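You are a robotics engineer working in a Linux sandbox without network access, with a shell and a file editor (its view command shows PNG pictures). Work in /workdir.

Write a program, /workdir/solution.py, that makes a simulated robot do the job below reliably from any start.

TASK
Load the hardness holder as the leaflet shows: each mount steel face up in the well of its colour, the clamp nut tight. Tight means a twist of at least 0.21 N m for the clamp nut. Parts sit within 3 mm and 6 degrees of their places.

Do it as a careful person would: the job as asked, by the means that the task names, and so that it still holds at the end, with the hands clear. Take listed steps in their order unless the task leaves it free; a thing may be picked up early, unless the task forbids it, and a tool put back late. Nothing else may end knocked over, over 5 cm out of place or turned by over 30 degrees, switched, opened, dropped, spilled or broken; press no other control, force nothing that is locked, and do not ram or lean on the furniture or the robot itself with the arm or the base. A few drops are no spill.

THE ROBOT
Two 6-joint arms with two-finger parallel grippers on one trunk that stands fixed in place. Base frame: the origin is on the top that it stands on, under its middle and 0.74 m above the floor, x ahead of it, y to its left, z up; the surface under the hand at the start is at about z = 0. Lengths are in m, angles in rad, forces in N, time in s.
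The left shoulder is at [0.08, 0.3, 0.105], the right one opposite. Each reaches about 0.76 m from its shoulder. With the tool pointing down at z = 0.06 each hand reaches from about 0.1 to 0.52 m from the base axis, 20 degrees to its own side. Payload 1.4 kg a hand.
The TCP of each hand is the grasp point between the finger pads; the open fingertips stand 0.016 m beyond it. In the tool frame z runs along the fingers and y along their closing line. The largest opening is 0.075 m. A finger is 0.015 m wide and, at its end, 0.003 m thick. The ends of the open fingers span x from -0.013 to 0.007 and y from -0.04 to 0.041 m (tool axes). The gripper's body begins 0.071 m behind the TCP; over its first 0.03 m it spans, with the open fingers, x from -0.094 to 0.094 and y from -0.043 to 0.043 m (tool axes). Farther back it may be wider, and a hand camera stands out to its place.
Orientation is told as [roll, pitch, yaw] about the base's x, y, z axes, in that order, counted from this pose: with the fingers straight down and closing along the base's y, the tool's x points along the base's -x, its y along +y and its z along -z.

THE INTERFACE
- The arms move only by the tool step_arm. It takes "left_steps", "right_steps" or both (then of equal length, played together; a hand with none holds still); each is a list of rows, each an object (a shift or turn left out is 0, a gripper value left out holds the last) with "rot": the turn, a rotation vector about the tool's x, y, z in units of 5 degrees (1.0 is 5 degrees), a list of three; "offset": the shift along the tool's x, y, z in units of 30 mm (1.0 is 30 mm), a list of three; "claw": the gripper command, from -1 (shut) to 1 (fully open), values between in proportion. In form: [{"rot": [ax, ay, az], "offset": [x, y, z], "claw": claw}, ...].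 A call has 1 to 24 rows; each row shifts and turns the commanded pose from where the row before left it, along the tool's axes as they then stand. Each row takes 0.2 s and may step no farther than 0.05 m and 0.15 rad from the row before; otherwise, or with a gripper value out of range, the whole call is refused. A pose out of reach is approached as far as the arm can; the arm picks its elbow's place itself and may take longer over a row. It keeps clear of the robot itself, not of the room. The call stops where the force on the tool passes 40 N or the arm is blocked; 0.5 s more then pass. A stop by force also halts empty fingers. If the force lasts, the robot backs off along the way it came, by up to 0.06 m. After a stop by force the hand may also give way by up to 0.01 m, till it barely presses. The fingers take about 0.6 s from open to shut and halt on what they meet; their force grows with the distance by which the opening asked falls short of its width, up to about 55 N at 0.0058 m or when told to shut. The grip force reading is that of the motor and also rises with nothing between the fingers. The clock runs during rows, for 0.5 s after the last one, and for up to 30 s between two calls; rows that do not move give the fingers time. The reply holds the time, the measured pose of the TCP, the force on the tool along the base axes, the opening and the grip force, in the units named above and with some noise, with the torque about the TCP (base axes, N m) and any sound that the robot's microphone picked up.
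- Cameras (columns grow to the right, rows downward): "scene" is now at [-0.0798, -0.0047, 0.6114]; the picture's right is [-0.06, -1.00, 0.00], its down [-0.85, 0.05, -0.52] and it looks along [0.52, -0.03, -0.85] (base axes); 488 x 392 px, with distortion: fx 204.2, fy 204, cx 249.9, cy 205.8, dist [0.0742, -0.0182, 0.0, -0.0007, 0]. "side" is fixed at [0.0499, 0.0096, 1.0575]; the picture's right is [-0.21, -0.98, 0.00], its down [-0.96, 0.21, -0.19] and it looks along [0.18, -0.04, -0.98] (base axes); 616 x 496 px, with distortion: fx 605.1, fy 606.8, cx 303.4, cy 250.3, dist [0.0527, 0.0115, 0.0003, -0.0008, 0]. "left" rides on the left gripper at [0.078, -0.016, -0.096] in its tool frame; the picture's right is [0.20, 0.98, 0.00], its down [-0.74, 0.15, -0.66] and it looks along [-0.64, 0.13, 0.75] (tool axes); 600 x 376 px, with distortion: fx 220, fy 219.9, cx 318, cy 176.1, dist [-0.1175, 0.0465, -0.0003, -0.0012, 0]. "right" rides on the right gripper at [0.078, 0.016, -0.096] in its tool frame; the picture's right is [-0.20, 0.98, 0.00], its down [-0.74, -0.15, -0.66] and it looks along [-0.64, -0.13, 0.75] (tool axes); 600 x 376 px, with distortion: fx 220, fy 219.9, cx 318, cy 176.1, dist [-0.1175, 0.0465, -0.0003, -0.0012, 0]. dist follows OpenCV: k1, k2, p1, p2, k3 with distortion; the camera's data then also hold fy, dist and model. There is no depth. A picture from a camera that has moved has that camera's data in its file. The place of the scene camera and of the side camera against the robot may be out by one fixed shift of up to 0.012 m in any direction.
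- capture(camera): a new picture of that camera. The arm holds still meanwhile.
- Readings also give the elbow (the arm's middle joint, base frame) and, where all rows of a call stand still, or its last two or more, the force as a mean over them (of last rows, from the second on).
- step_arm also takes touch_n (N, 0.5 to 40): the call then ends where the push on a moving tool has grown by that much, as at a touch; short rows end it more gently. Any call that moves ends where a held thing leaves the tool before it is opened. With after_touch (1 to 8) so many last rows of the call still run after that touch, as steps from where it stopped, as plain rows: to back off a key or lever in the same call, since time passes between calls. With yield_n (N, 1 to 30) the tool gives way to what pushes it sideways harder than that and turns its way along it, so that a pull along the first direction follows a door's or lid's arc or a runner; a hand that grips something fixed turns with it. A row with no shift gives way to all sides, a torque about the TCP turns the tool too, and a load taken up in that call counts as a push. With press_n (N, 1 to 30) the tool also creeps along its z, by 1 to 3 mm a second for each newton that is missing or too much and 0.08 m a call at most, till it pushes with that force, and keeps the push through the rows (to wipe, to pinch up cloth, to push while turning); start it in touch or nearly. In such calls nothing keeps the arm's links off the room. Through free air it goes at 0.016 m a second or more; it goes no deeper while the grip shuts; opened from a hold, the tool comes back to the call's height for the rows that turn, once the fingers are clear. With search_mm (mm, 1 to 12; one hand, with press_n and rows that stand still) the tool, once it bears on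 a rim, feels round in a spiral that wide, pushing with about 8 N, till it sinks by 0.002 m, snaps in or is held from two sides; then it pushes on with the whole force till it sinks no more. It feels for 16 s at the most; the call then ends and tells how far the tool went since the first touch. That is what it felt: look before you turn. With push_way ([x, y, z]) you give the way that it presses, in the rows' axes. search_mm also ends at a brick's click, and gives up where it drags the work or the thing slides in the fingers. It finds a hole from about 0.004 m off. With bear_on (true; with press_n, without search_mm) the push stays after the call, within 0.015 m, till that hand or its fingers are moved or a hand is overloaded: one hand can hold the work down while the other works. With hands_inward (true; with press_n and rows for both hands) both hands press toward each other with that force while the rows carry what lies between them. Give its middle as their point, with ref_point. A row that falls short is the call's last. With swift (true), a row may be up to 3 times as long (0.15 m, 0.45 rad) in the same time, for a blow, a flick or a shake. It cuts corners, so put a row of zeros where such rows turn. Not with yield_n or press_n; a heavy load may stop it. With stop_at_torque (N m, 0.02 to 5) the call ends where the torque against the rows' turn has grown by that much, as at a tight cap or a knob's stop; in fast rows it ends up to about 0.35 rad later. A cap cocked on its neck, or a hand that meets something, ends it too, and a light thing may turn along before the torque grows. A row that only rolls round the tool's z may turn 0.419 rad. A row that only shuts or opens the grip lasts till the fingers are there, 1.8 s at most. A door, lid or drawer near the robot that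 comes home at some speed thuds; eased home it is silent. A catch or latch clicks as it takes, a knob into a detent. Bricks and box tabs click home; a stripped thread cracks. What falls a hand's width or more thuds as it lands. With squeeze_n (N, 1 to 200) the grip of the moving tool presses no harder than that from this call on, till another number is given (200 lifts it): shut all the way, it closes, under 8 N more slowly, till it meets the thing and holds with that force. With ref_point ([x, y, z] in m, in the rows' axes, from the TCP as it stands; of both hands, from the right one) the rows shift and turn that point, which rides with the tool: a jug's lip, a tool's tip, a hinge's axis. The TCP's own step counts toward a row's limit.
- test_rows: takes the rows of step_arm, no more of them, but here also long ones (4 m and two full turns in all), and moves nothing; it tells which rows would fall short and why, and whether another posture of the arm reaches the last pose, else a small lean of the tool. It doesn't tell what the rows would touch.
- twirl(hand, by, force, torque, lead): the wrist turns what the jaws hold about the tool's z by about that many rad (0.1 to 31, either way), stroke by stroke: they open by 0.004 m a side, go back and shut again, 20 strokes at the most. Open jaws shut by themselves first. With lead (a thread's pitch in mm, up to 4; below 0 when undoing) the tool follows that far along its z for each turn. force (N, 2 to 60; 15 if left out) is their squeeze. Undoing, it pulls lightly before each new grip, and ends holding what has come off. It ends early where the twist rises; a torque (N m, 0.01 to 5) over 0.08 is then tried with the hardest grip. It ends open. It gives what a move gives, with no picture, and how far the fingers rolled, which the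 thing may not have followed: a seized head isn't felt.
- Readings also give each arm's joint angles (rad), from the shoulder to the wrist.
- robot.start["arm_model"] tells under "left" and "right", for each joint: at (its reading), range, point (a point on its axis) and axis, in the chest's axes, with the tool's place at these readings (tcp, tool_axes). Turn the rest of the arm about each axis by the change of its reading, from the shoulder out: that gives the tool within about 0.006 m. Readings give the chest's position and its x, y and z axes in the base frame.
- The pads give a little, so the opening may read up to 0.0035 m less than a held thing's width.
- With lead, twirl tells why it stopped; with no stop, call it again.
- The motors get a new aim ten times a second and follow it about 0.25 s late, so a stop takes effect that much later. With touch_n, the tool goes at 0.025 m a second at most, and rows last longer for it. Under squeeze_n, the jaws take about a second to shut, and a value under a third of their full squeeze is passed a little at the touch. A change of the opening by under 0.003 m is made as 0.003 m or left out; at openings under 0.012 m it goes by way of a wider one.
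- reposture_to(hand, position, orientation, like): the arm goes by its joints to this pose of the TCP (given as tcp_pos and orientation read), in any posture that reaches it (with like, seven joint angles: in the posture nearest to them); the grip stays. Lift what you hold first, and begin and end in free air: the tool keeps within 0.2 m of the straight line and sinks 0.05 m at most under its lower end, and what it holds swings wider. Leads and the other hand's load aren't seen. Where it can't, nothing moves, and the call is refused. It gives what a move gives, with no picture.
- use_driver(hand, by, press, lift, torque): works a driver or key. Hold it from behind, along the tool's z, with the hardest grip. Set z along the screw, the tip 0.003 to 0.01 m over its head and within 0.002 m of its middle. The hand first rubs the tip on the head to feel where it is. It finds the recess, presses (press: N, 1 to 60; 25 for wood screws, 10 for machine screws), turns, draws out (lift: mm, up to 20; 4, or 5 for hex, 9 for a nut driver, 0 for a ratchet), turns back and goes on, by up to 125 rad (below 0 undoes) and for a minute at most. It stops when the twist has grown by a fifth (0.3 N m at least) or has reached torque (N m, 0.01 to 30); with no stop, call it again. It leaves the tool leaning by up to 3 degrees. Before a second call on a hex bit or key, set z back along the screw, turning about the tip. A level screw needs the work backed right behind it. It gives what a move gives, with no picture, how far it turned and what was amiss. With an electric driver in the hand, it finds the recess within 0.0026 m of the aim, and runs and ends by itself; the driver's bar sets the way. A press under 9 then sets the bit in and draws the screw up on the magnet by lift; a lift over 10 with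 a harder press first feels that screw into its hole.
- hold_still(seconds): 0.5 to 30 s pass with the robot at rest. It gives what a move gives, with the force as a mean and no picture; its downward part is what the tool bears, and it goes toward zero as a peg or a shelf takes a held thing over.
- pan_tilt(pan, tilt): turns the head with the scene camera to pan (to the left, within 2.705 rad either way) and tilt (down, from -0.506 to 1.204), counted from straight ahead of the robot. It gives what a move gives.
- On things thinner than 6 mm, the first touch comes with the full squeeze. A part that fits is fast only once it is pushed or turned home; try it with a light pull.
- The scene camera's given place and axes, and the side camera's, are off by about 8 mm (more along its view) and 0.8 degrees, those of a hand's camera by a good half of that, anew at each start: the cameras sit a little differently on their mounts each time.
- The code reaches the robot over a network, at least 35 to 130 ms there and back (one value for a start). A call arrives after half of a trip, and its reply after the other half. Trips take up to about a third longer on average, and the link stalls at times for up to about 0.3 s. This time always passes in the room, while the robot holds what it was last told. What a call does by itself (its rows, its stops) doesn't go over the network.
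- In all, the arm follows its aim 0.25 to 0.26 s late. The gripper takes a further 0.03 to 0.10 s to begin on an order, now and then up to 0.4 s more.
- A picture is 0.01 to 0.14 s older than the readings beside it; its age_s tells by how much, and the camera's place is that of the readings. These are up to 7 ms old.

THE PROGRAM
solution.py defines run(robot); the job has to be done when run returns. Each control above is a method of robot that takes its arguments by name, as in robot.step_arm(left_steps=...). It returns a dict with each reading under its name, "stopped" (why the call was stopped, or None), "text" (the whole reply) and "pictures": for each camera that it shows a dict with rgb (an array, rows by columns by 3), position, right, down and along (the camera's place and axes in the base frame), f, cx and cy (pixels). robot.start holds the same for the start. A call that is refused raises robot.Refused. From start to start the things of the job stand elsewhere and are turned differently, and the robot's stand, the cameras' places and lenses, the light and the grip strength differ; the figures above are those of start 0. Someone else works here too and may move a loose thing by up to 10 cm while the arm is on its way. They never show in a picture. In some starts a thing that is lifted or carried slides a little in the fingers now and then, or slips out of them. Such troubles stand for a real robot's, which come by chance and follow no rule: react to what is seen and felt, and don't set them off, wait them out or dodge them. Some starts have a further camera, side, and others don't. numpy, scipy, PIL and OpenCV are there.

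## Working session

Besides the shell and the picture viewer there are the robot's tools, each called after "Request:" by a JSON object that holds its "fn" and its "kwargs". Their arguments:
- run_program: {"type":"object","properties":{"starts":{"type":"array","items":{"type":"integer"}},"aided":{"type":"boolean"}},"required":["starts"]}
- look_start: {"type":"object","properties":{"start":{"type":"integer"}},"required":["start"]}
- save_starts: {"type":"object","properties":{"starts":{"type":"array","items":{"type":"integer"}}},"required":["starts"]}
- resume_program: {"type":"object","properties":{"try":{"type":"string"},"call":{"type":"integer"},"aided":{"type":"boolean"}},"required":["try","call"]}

Start 0 reads:
clock: 0.0
left_tcp_pos: [0.3992, 0.2923, 0.1113]
left_orientation: [-0.019, 0.002, 0.006]
left_contact_force: [-0.1, 0.7, 0.2]
left_torque: [-0.05, 0.0, 0.02]
left_finger_gap: 0.075
left_grip_force: 0.1
left_joint angles: [0.01, 0.436, 0.0, 1.347, 1.36, 1.552, 0.016]
left_elbow: [0.191, 0.2991, 0.3441]
right_tcp_pos: [0.4005, -0.2934, 0.1223]
right_orientation: [0.017, 0.005, -0.007]
right_contact_force: [0.7, 0.9, -1.0]
right_torque: [0.02, 0.0, 0.03]
right_finger_gap: 0.075
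right_grip_force: 0.1
right_joint angles: [0.009, 0.447, 0.0, 1.286, 1.412, 1.553, 0.016]
right_elbow: [0.194, -0.299, 0.3432]
chest position: [-0.0, 0.0, 0.1051]
chest axes: [[1.0, 0.0, 0.0], [0.0, 1.0, 0.0], [0.0, 0.0, 1.0]]
head pan, tilt: [-0.058, 1.019]
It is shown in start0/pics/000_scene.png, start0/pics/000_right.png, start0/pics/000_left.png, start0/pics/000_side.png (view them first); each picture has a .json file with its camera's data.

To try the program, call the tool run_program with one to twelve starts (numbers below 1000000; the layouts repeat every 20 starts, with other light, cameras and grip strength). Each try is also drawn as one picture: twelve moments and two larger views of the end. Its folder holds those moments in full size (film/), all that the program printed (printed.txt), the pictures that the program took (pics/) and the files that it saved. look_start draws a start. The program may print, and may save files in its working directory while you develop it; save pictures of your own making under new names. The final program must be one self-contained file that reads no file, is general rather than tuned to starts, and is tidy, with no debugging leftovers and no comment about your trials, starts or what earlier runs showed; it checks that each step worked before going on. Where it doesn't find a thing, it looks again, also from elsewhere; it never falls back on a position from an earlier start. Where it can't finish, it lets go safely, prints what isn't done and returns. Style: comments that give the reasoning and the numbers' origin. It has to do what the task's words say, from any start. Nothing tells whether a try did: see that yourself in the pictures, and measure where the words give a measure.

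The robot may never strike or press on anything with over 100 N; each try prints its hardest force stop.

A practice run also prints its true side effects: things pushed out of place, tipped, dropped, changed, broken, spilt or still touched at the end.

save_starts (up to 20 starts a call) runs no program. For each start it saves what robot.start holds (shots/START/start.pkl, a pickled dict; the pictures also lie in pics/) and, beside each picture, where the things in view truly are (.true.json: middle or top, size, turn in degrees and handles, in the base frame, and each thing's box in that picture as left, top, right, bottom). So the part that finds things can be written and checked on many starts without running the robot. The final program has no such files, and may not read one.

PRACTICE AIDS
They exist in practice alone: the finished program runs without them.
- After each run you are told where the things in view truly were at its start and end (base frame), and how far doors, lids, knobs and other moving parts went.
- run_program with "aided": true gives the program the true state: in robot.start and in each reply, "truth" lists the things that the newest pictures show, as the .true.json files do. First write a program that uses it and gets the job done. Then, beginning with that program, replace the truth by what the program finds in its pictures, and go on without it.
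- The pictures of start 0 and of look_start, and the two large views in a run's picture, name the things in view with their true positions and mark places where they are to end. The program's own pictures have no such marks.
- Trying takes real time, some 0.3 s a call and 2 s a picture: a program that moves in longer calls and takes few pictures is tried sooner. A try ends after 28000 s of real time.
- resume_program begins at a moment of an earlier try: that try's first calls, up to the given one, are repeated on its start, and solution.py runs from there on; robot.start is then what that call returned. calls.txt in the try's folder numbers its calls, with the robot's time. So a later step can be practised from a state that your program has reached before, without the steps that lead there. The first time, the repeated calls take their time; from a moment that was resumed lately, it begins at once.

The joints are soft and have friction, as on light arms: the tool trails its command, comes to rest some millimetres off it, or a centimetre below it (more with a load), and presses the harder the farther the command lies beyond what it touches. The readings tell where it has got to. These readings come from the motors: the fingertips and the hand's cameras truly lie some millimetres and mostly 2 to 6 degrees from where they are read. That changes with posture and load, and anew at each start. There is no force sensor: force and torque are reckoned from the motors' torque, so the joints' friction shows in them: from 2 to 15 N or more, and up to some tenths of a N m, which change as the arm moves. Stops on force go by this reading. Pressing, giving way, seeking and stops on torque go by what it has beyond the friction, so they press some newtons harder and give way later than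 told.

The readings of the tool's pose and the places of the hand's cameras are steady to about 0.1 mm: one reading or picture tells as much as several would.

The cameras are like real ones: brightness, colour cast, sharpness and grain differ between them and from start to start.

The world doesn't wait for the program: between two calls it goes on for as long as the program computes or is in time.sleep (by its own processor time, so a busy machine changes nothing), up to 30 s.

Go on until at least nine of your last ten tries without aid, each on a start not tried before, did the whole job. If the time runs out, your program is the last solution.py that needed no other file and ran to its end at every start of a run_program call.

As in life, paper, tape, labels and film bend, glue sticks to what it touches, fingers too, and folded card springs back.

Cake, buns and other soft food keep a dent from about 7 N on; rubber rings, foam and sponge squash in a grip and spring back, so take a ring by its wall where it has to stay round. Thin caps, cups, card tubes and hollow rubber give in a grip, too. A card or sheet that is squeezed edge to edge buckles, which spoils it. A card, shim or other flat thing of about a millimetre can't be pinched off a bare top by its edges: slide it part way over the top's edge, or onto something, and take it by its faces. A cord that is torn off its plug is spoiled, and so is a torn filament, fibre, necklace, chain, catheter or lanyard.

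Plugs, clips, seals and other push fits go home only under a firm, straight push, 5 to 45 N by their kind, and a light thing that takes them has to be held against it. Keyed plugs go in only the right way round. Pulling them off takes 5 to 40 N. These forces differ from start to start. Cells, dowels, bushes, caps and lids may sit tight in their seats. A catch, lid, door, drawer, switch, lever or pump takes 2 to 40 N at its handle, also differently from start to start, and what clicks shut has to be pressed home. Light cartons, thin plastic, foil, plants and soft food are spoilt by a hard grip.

```bash
cd /workdir; ls -laR . | head -50; cat start0/pics/*.json; nproc; free -g; python3 -V; pip list 2>/dev/null
```

```text
.:
total 16
drwxr-xr-x  4 agent agent 4096 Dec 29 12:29 .
drwxr-xr-x 22 root  root  4096 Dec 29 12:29 ..
drwxr-xr-x  2 agent agent 4096 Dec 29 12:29 pics
drwxr-xr-x  3 agent agent 4096 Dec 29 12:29 start0

./pics:
total 8
drwxr-xr-x 2 agent agent 4096 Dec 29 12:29 .
drwxr-xr-x 4 agent agent 4096 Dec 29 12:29 ..

./start0:
total 12
drwxr-xr-x 3 agent agent 4096 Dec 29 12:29 .
drwxr-xr-x 4 agent agent 4096 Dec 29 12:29 ..
drwxr-xr-x 2 agent agent 4096 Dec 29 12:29 pics

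./start0/pics:
total 1384
drwxr-xr-x 2 agent agent   4096 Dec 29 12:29 .
drwxr-xr-x 3 agent agent   4096 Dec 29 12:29 ..
-rw-r--r-- 1 agent agent    279 Jan  1  1970 000_left.json
-rw-r--r-- 1 agent agent 284484 Jan  1  1970 000_left.png
-rw-r--r-- 1 agent agent    280 Jan  1  1970 000_right.json
-rw-r--r-- 1 agent agent 353761 Jan  1  1970 000_right.png
-rw-r--r-- 1 agent agent    277 Jan  1  1970 000_scene.json
-rw-r--r-- 1 agent agent 298971 Jan  1  1970 000_scene.png
-rw-r--r-- 1 agent agent    274 Jan  1  1970 000_side.json
-rw-r--r-- 1 agent agent 448222 Jan  1  1970 000_side.png
{"position": [0.3206, 0.2782, 0.2082], "right": [-0.2071, 0.9781, -0.0192], "down": [0.7379, 0.1692, 0.6533], "along": [0.6422, 0.1212, -0.7569], "f": 220.0, "cx": 318.0, "cy": 176.1, "fy": 219.9, "dist": [-0.1175, 0.0465, -0.0003, -0.0012, 0], "model": "radial", "age_s": 0.032}{"position": [0.3215, -0.2779, 0.2191], "right": [0.2115, 0.9772, 0.0155], "down": [0.7393, -0.1704, 0.6515], "along": [0.6393, -0.1263, -0.7585], "f": 220.0, "cx": 318.0, "cy": 176.1, "fy": 219.9, "dist": [-0.1175, 0.0465, -0.0003, -0.0012, 0], "model": "radial", "age_s": 0.025}{"position": [-0.0798, -0.0047, 0.6114], "right": [-0.0579, -0.9983, 0.0], "down": [-0.8499, 0.0493, -0.5246], "along": [0.5237, -0.0304, -0.8514], "f": 204.2, "cx": 249.9, "cy": 205.8, "fy": 204.0, "dist": [0.0742, -0.0182, 0.0, -0.0007, 0], "model": "radial", "age_s": 0.019}{"position": [0.0499, 0.0096, 1.0575], "right": [-0.2122, -0.9772, 0.0], "down": [-0.96, 0.2084, -0.187], "along": [0.1828, -0.0397, -0.9824], "f": 605.1, "cx": 303.4, "cy": 250.3, "fy": 606.8, "dist": [0.0527, 0.0115, 0.0003, -0.0008, 0], "model": "radial", "age_s": 0.028}2
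               total        used        free      shared  buff/cache   available
Mem:               3           0           3           0           0           3
Swap:              0           0           0
Python 3.13.15
```

View /workdir/start0/pics/000_scene.png

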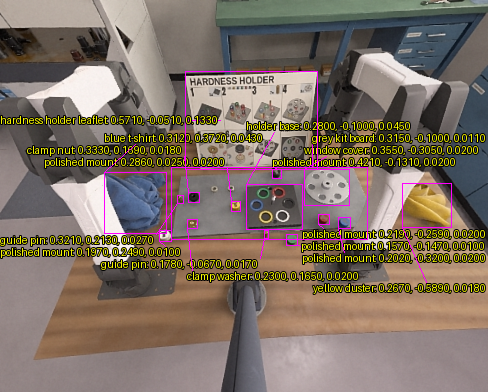

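View /workdir/start0/pics/000_side.png

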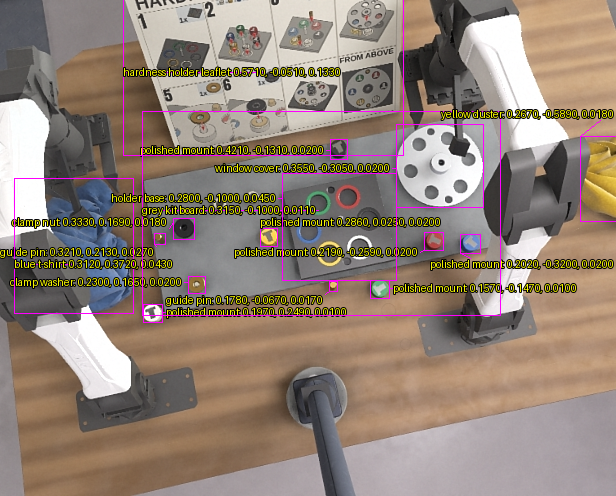

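View /workdir/start0/pics/000_left.png

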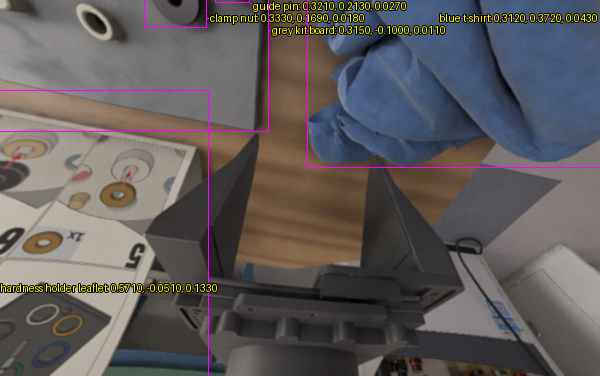

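View /workdir/start0/pics/000_right.png

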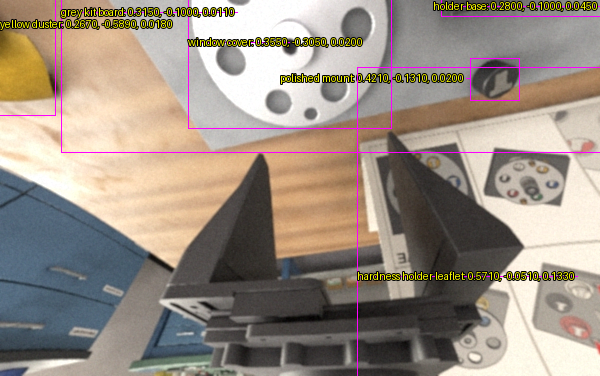

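Request:
{"fn": "save_starts", "kwargs": {"starts": [0,1,2,3,4,5,6,7,8,9,10,11,12,13,14,15,16,17,18,19]}}

```text
shots/0: start.pkl, pics/000_scene.true.json, pics/000_right.true.json, pics/000_left.true.json, pics/000_side.true.json
shots/1: start.pkl, pics/000_scene.true.json, pics/000_right.true.json, pics/000_left.true.json, pics/000_side.true.json
shots/2: start.pkl, pics/000_scene.true.json, pics/000_right.true.json, pics/000_left.true.json, pics/000_side.true.json
shots/3: start.pkl, pics/000_scene.true.json, pics/000_right.true.json, pics/000_left.true.json, pics/000_side.true.json
shots/4: start.pkl, pics/000_scene.true.json, pics/000_right.true.json, pics/000_left.true.json, pics/000_side.true.json
shots/5: start.pkl, pics/000_scene.true.json, pics/000_right.true.json, pics/000_left.true.json, pics/000_side.true.json
shots/6: start.pkl, pics/000_scene.true.json, pics/000_right.true.json, pics/000_left.true.json, pics/000_side.true.json
shots/7: start.pkl, pics/000_scene.true.json, pics/000_right.true.json, pics/000_left.true.json, pics/000_side.true.json
shots/8: start.pkl, pics/000_scene.true.json, pics/000_right.true.json, pics/000_left.true.json, pics/000_side.true.json
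shots/9: start.pkl, pics/000_scene.true.json, pics/000_right.true.json, pics/000_left.true.json, pics/000_side.true.json
shots/10: start.pkl, pics/000_scene.true.json, pics/000_right.true.json, pics/000_left.true.json, pics/000_side.true.json
shots/11: start.pkl, pics/000_scene.true.json, pics/000_right.true.json, pics/000_left.true.json, pics/000_side.true.json
shots/12: start.pkl, pics/000_scene.true.json, pics/000_right.true.json, pics/000_left.true.json, pics/000_side.true.json
shots/13: start.pkl, pics/000_scene.true.json, pics/000_right.true.json, pics/000_left.true.json, pics/000_side.true.json
shots/14: start.pkl, pics/000_scene.true.json, pics/000_right.true.json, pics/000_left.true.json, pics/000_side.true.json
shots/15: start.pkl, pics/000_scene.true.json, pics/000_right.true.json, pics/000_left.true.json, pics/000_side.true.json
shots/16: start.pkl, pics/000_scene.true.json, pics/000_right.true.json, pics/000_left.true.json, pics/000_side.true.json
shots/17: start.pkl, pics/000_scene.true.json, pics/000_right.true.json, pics/000_left.true.json, pics/000_side.true.json
shots/18: start.pkl, pics/000_scene.true.json, pics/000_right.true.json, pics/000_left.true.json, pics/000_side.true.json
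shots/19: start.pkl, pics/000_scene.true.json, pics/000_right.true.json, pics/000_left.true.json, pics/000_side.true.json
```

Request:
{"fn": "look_start", "kwargs": {"start": 1}}

```text
clock: 0.0
left_tcp_pos: [0.3994, 0.292, 0.1192]
left_orientation: [-0.022, -0.002, 0.007]
left_contact_force: [-0.6, -0.2, -0.6]
left_torque: [0.02, -0.02, 0.01]
left_finger_gap: 0.075
left_grip_force: 0.1
left_joint angles: [0.01, 0.435, 0.0, 1.318, 1.388, 1.548, 0.017]
left_elbow: [0.191, 0.2989, 0.3449]
right_tcp_pos: [0.3984, -0.2926, 0.1252]
right_orientation: [0.019, 0.005, -0.008]
right_contact_force: [-0.8, 0.3, 0.4]
right_torque: [-0.01, 0.0, -0.02]
right_finger_gap: 0.075
right_grip_force: 0.1
right_joint angles: [0.01, 0.44, 0.0, 1.286, 1.421, 1.552, 0.019]
right_elbow: [0.1921, -0.299, 0.3439]
chest position: [-0.0002, -0.0, 0.1051]
chest axes: [[1.0, 0.0, 0.0], [0.0, 1.0, 0.0], [0.0, 0.0, 1.0]]
head pan, tilt: [-0.328, 1.112]
pictures: runs/002_start1/pics/000_scene.png, runs/002_start1/pics/000_right.png, runs/002_start1/pics/000_left.png, runs/002_start1/pics/000_side.png
```

```bash
cd /workdir; ls shots/0 shots/0/pics; cat shots/0/pics/000_scene.true.json; python3 -c "
import pickle,pprint
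d=pickle.load(open('shots/0/start.pkl','rb'))
for k,v in d.items():
    if k=='pictures':
        for c,p in v.items(): print(c,{a:(b if a!='rgb' else b.shape) for a,b in p.items()})
    else: print(k,':',v)
"; python3 -c "
import numpy,scipy,cv2,PIL;print(numpy.__version__,scipy.__version__,cv2.__version__,PIL.__version__)"; for i in $(seq 0 19); do ls shots/$i/pics | grep png | tr '\n' ' '; echo; done; python3 -c "import matplotlib"; python3 -c "import torch"; python3 -c "import sklearn"; which gcc g++
```

```text
shots/0:
pics
start.pkl

shots/0/pics:
000_left.json
000_left.png
000_left.true.json
000_right.json
000_right.png
000_right.true.json
000_scene.json
000_scene.png
000_scene.true.json
000_side.json
000_side.png
000_side.true.json
{"time_s": 0.0, "things": [{"name": "polished mount", "centre": [0.421, -0.131, 0.02], "size": [0.03, 0.03, 0.02], "yaw": 106.0, "tilt": 0, "foot_top_z": [0.01, 0.03], "box": [272, 169, 281, 178]}, {"name": "polished mount", "centre": [0.219, -0.259, 0.02], "size": [0.03, 0.03, 0.02], "yaw": 145.0, "tilt": 0, "foot_top_z": [0.01, 0.03], "box": [318, 214, 329, 224]}, {"name": "polished mount", "centre": [0.157, -0.147, 0.01], "size": [0.03, 0.03, 0.02], "yaw": -159.0, "tilt": 0, "foot_top_z": [0.0, 0.02], "box": [286, 234, 297, 245]}, {"name": "polished mount", "centre": [0.202, -0.32, 0.02], "size": [0.03, 0.03, 0.02], "yaw": 124.0, "tilt": 0, "foot_top_z": [0.01, 0.03], "box": [338, 217, 350, 228]}, {"name": "polished mount", "centre": [0.286, 0.025, 0.02], "size": [0.03, 0.03, 0.02], "yaw": 101.0, "tilt": 0, "foot_top_z": [0.01, 0.03], "box": [231, 201, 240, 211]}, {"name": "polished mount", "centre": [0.197, 0.249, 0.01], "size": [0.03, 0.03, 0.02], "yaw": 99.0, "tilt": 0, "foot_top_z": [0.0, 0.02], "box": [159, 230, 171, 241]}, {"name":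 "guide pin", "centre": [0.321, 0.213, 0.027], "size": [0.012, 0.012, 0.034], "yaw": 22.0, "tilt": 0, "foot_top_z": [0.01, 0.044], "box": [177, 195, 183, 203]}, {"name": "guide pin", "centre": [0.178, -0.067, 0.017], "size": [0.012, 0.012, 0.034], "yaw": -10.0, "tilt": 0, "foot_top_z": [0.0, 0.034], "box": [264, 230, 268, 238]}, {"name": "window cover", "centre": [0.355, -0.305, 0.02], "size": [0.156, 0.156, 0.02], "yaw": -90.0, "tilt": 0, "foot_top_z": [0.01, 0.03], "box": [304, 169, 349, 205]}, {"name": "clamp washer", "centre": [0.23, 0.165, 0.02], "size": [0.028, 0.028, 0.004], "yaw": -90.0, "tilt": 0, "foot_top_z": [0.018, 0.022], "box": [187, 219, 197, 228]}, {"name": "clamp nut", "centre": [0.333, 0.169, 0.018], "size": [0.033, 0.033, 0.016], "yaw": -64.0, "tilt": 0, "foot_top_z": [0.01, 0.026], "box": [188, 192, 199, 202]}, {"name": "blue t-shirt", "centre": [0.312, 0.372, 0.043], "corners": [[0.461, 0.308, 0.008], [0.413, 0.456, 0.002], [0.236, 0.437, 0.058], [0.241, 0.282, 0.003]], "top_z": 0.142, "own_corners": [[0.32, 0.278, 0.003], [0.294, 0.382, 0.002], [0.442, 0.292, 0.012], [0.253, 0.303, 0.001]], "lies_open": 0.12, "neck": [0.344, 0.482, 0.005], "box": [104, 172, 166, 233]}, {"name": "grey kit board", "centre": [0.315, -0.1, 0.011], "size": [0.66, 0.25, 0.021], "yaw": -90.0, "tilt": 0, "foot_top_z": [0.0, 0.021], "box": [171, 167, 367, 239]}, {"name": "holder base", "centre": [0.28, -0.1, 0.045], "size": [0.17, 0.16, 0.069], "yaw": -90.0, "tilt": 0, "foot_top_z": [0.01, 0.079], "box": [246, 184, 302, 229]}, {"name": "hardness holder leaflet", "centre": [0.571, -0.051, 0.133], "size": [0.42, 0.193, 0.265], "yaw": -90.0, "tilt": 0, "foot_top_z": [0.0, 0.265], "box": [185, 71, 317, 169]}, {"name": "yellow duster", "centre": [0.267, -0.589, 0.018], "corners":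 [[0.345, -0.631, 0.001], [0.304, -0.517, 0.001], [0.168, -0.607, 0.029], [0.216, -0.668, 0.005]], "top_z": 0.05, "own_corners": [[0.304, -0.517, 0.001], [0.345, -0.631, 0.001], [0.293, -0.664, 0.016], [0.185, -0.599, 0.001]], "lies_open": 0.23, "box": [402, 183, 451, 227]}]}stopped : None
text : clock: 0.0
left_tcp_pos: [0.3992, 0.2923, 0.1113]
left_orientation: [-0.019, 0.002, 0.006]
left_contact_force: [-0.1, 0.7, 0.2]
left_torque: [-0.05, 0.0, 0.02]
left_finger_gap: 0.075
left_grip_force: 0.1
left_joint angles: [0.01, 0.436, 0.0, 1.347, 1.36, 1.552, 0.016]
left_elbow: [0.191, 0.2991, 0.3441]
right_tcp_pos: [0.4005, -0.2934, 0.1223]
right_orientation: [0.017, 0.005, -0.007]
right_contact_force: [0.7, 0.9, -1.0]
right_torque: [0.02, 0.0, 0.03]
right_finger_gap: 0.075
right_grip_force: 0.1
right_joint angles: [0.009, 0.447, 0.0, 1.286, 1.412, 1.553, 0.016]
right_elbow: [0.194, -0.299, 0.3432]
chest position: [-0.0, 0.0, 0.1051]
chest axes: [[1.0, 0.0, 0.0], [0.0, 1.0, 0.0], [0.0, 0.0, 1.0]]
head pan, tilt: [-0.058, 1.019]
clock : 0.0
left_tcp_pos : [0.3992, 0.2923, 0.1113]
left_orientation : [-0.019, 0.002, 0.006]
left_contact_force : [-0.1, 0.7, 0.2]
left_torque : [-0.05, 0.0, 0.02]
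left_finger_gap : 0.075
left_grip_force : 0.1
left_joint angles : [0.01, 0.436, 0.0, 1.347, 1.36, 1.552, 0.016]
left_elbow : [0.191, 0.2991, 0.3441]
right_tcp_pos : [0.4005, -0.2934, 0.1223]
right_orientation : [0.017, 0.005, -0.007]
right_contact_force : [0.7, 0.9, -1.0]
right_torque : [0.02, 0.0, 0.03]
right_finger_gap : 0.075
right_grip_force : 0.1
right_joint angles : [0.009, 0.447, 0.0, 1.286, 1.412, 1.553, 0.016]
right_elbow : [0.194, -0.299, 0.3432]
chest position : [-0.0, 0.0, 0.1051]
chest axes : [[1.0, 0.0, 0.0], [0.0, 1.0, 0.0], [0.0, 0.0, 1.0]]
head pan, tilt : [-0.058, 1.019]
scene {'position': array([-0.0798, -0.0047,  0.6114]), 'right': array([-0.0579, -0.9983,  0.    ]), 'down': array([-0.8499,  0.0493, -0.5246]), 'along': array([ 0.5237, -0.0304, -0.8514]), 'f': 204.2, 'cx': 249.9, 'cy': 205.8, 'fy': 204.0, 'dist': array([ 0.0742, -0.0182,  0.    , -0.0007,  0.    ]), 'model': 'radial', 'age_s': 0.019, 'rgb': (392, 488, 3)}
right {'position': array([ 0.3215, -0.2779,  0.2191]), 'right': array([0.2115, 0.9772, 0.0155]), 'down': array([ 0.7393, -0.1704,  0.6515]), 'along': array([ 0.6393, -0.1263, -0.7585]), 'f': 220.0, 'cx': 318.0, 'cy': 176.1, 'fy': 219.9, 'dist': array([-0.1175,  0.0465, -0.0003, -0.0012,  0.    ]), 'model': 'radial', 'age_s': 0.025, 'rgb': (376, 600, 3)}
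left {'position': array([0.3206, 0.2782, 0.2082]), 'right': array([-0.2071,  0.9781, -0.0192]), 'down': array([0.7379, 0.1692, 0.6533]), 'along': array([ 0.6422,  0.1212, -0.7569]), 'f': 220.0, 'cx': 318.0, 'cy': 176.1, 'fy': 219.9, 'dist': array([-0.1175,  0.0465, -0.0003, -0.0012,  0.    ]), 'model': 'radial', 'age_s': 0.032, 'rgb': (376, 600, 3)}
side {'position': array([0.0499, 0.0096, 1.0575]), 'right': array([-0.2122, -0.9772,  0.    ]), 'down': array([-0.96  ,  0.2084, -0.187 ]), 'along': array([ 0.1828, -0.0397, -0.9824]), 'f': 605.1, 'cx': 303.4, 'cy': 250.3, 'fy': 606.8, 'dist': array([ 0.0527,  0.0115,  0.0003, -0.0008,  0.    ]), 'model': 'radial', 'age_s': 0.028, 'rgb': (496, 616, 3)}
arm_model : {'left': {'at': [0.01117, 0.43546, 0.0, 1.34722, 1.35961, 1.55142, 0.01606], 'range': [[-2.58309, 3.01942], [-1.53589, 2.05949], [0.0, 0.0], [0.03491, 3.05433], [-1.53589, 1.53589], [0.03491, 3.10669], [-2.05949, 2.05949]], 'point': [[0.06, 0.3, -0.0409], [0.08, 0.2998, 0.0], [0.08, 0.2998, 0.0], [0.1914, 0.2985, 0.2394], [0.4435, 0.2957, 0.2465], [0.4829, 0.2953, 0.1725], [0.4434, 0.2951, 0.1372]], 'axis': [[0.0, 0.0, -1.0], [0.0111, 0.9999, 0.0], [0.0, 0.0, 0.0], [0.0111, 0.9999, 0.0], [0.0111, 0.9999, 0.0], [0.9999, -0.0111, -0.0008], [0.001, 0.0194, 0.9998]], 'slides': [False, False, False, False, False, False, False], 'tcp': [0.3992, 0.2923, 0.0063], 'tool_axes': [[-1.0, -0.005, 0.0011], [-0.005, 0.9998, -0.0194], [-0.001, -0.0194, -0.9998]]}, 'right': {'at': [0.00908, 0.4468, 0.0, 1.28683, 1.41232, 1.55404, 0.01658], 'range': [[-2.58309, 3.01942], [-1.53589, 2.05949], [0.0, 0.0], [0.03491, 3.05433], [-1.53589, 1.53589], [0.03491, 3.10669], [-2.05949, 2.05949]], 'point': [[0.06, -0.3, -0.0409], [0.08, -0.2998, 0.0], [0.08, -0.2998, 0.0], [0.1941, -0.2988, 0.2381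], [0.4455, -0.2965, 0.2576], [0.4847, -0.2961, 0.1835], [0.4451, -0.2959, 0.1483]], 'axis': [[0.0, 0.0, 1.0], [-0.0091, 1.0, 0.0], [0.0, 0.0, 0.0], [-0.0091, 1.0, 0.0], [-0.0091, 1.0, 0.0], [-1.0, -0.0091, 0.0043], [-0.0044, 0.0166, -0.9999]], 'slides': [False, False, False, False, False, False, False], 'tcp': [0.4005, -0.2934, 0.0175], 'tool_axes': [[-1.0, 0.0074, 0.0046], [0.0075, 0.9998, 0.0166], [-0.0044, 0.0166, -0.9999]]}}
2.3.5 1.16.1 4.12.0 12.3.0
000_left.png 000_right.png 000_scene.png 000_side.png 
000_left.png 000_right.png 000_scene.png 000_side.png 
000_left.png 000_right.png 000_scene.png 000_side.png 
000_left.png 000_right.png 000_scene.png 000_side.png 
000_left.png 000_right.png 000_scene.png 000_side.png 
000_left.png 000_right.png 000_scene.png 000_side.png 
000_left.png 000_right.png 000_scene.png 000_side.png 
000_left.png 000_right.png 000_scene.png 000_side.png 
000_left.png 000_right.png 000_scene.png 000_side.png 
000_left.png 000_right.png 000_scene.png 000_side.png 
000_left.png 000_right.png 000_scene.png 000_side.png 
000_left.png 000_right.png 000_scene.png 000_side.png 
000_left.png 000_right.png 000_scene.png 000_side.png 
000_left.png 000_right.png 000_scene.png 000_side.png 
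000_left.png 000_right.png 000_scene.png 000_side.png 
000_left.png 000_right.png 000_scene.png 000_side.png 
000_left.png 000_right.png 000_scene.png 000_side.png 
000_left.png 000_right.png 000_scene.png 000_side.png 
000_left.png 000_right.png 000_scene.png 000_side.png 
000_left.png 000_right.png 000_scene.png 000_side.png Traceback (most recent call last):
  File "<string>", line 1, in <module>
    import matplotlib
ModuleNotFoundError: No module named 'matplotlib'
Traceback (most recent call last):
  File "<string>", line 1, in <module>
    import torch
ModuleNotFoundError: No module named 'torch'
Traceback (most recent call last):
  File "<string>", line 1, in <module>
    import sklearn
ModuleNotFoundError: No module named 'sklearn'
which: no gcc in (/usr/local/sbin:/usr/local/bin:/usr/sbin:/usr/bin:/sbin:/bin)
which: no g++ in (/usr/local/sbin:/usr/local/bin:/usr/sbin:/usr/bin:/sbin:/bin)
```

View /workdir/runs/002_start1/pics/000_scene.png

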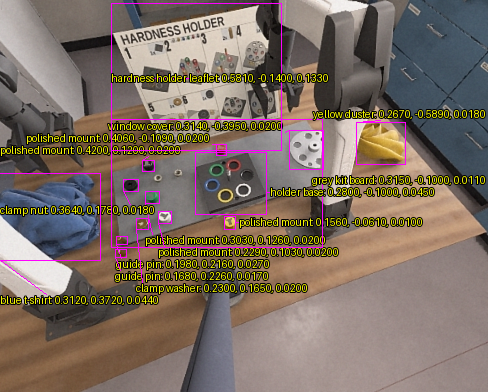

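```bash
cd /workdir; mkdir -p v; cat > mont.py <<'E'
import cv2,numpy as np,pickle,sys
def load(i): return pickle.load(open(f'/workdir/shots/{i}/start.pkl','rb'))
def montage(ims,cols,path,scale=1,labels=None):
    H=max(i.shape[0] for i in ims);W=max(i.shape[1] for i in ims)
    rows=(len(ims)+cols-1)//cols
    M=np.zeros((rows*H,cols*W,3),np.uint8)
    for k,i in enumerate(ims):
        M[k//cols*H:k//cols*H+i.shape[0],k%cols*W:k%cols*W+i.shape[1]]=i
    if scale!=1: M=cv2.resize(M,None,fx=scale,fy=scale,interpolation=cv2.INTER_CUBIC if scale>1 else cv2.INTER_AREA)
    if labels:
        for k,l in enumerate(labels):
            cv2.putText(M,str(l),(int(k%cols*W*scale)+4,int(k//cols*H*scale)+16),0,0.55,(255,255,0),2)
    cv2.imwrite(path,M[...,::-1])
E
python3 -c "
from mont import *
d=load(0)
montage([d['pictures']['side']['rgb'][0:340,100:520]],1,'v/a.png',3.5)
montage([d['pictures']['scene']['rgb'][60:260,140:380]],1,'v/b.png',6)
montage([load(i)['pictures']['scene']['rgb'] for i in range(12)],4,'v/c.png',1,list(range(12)))
"
```

```text
(no output)
```

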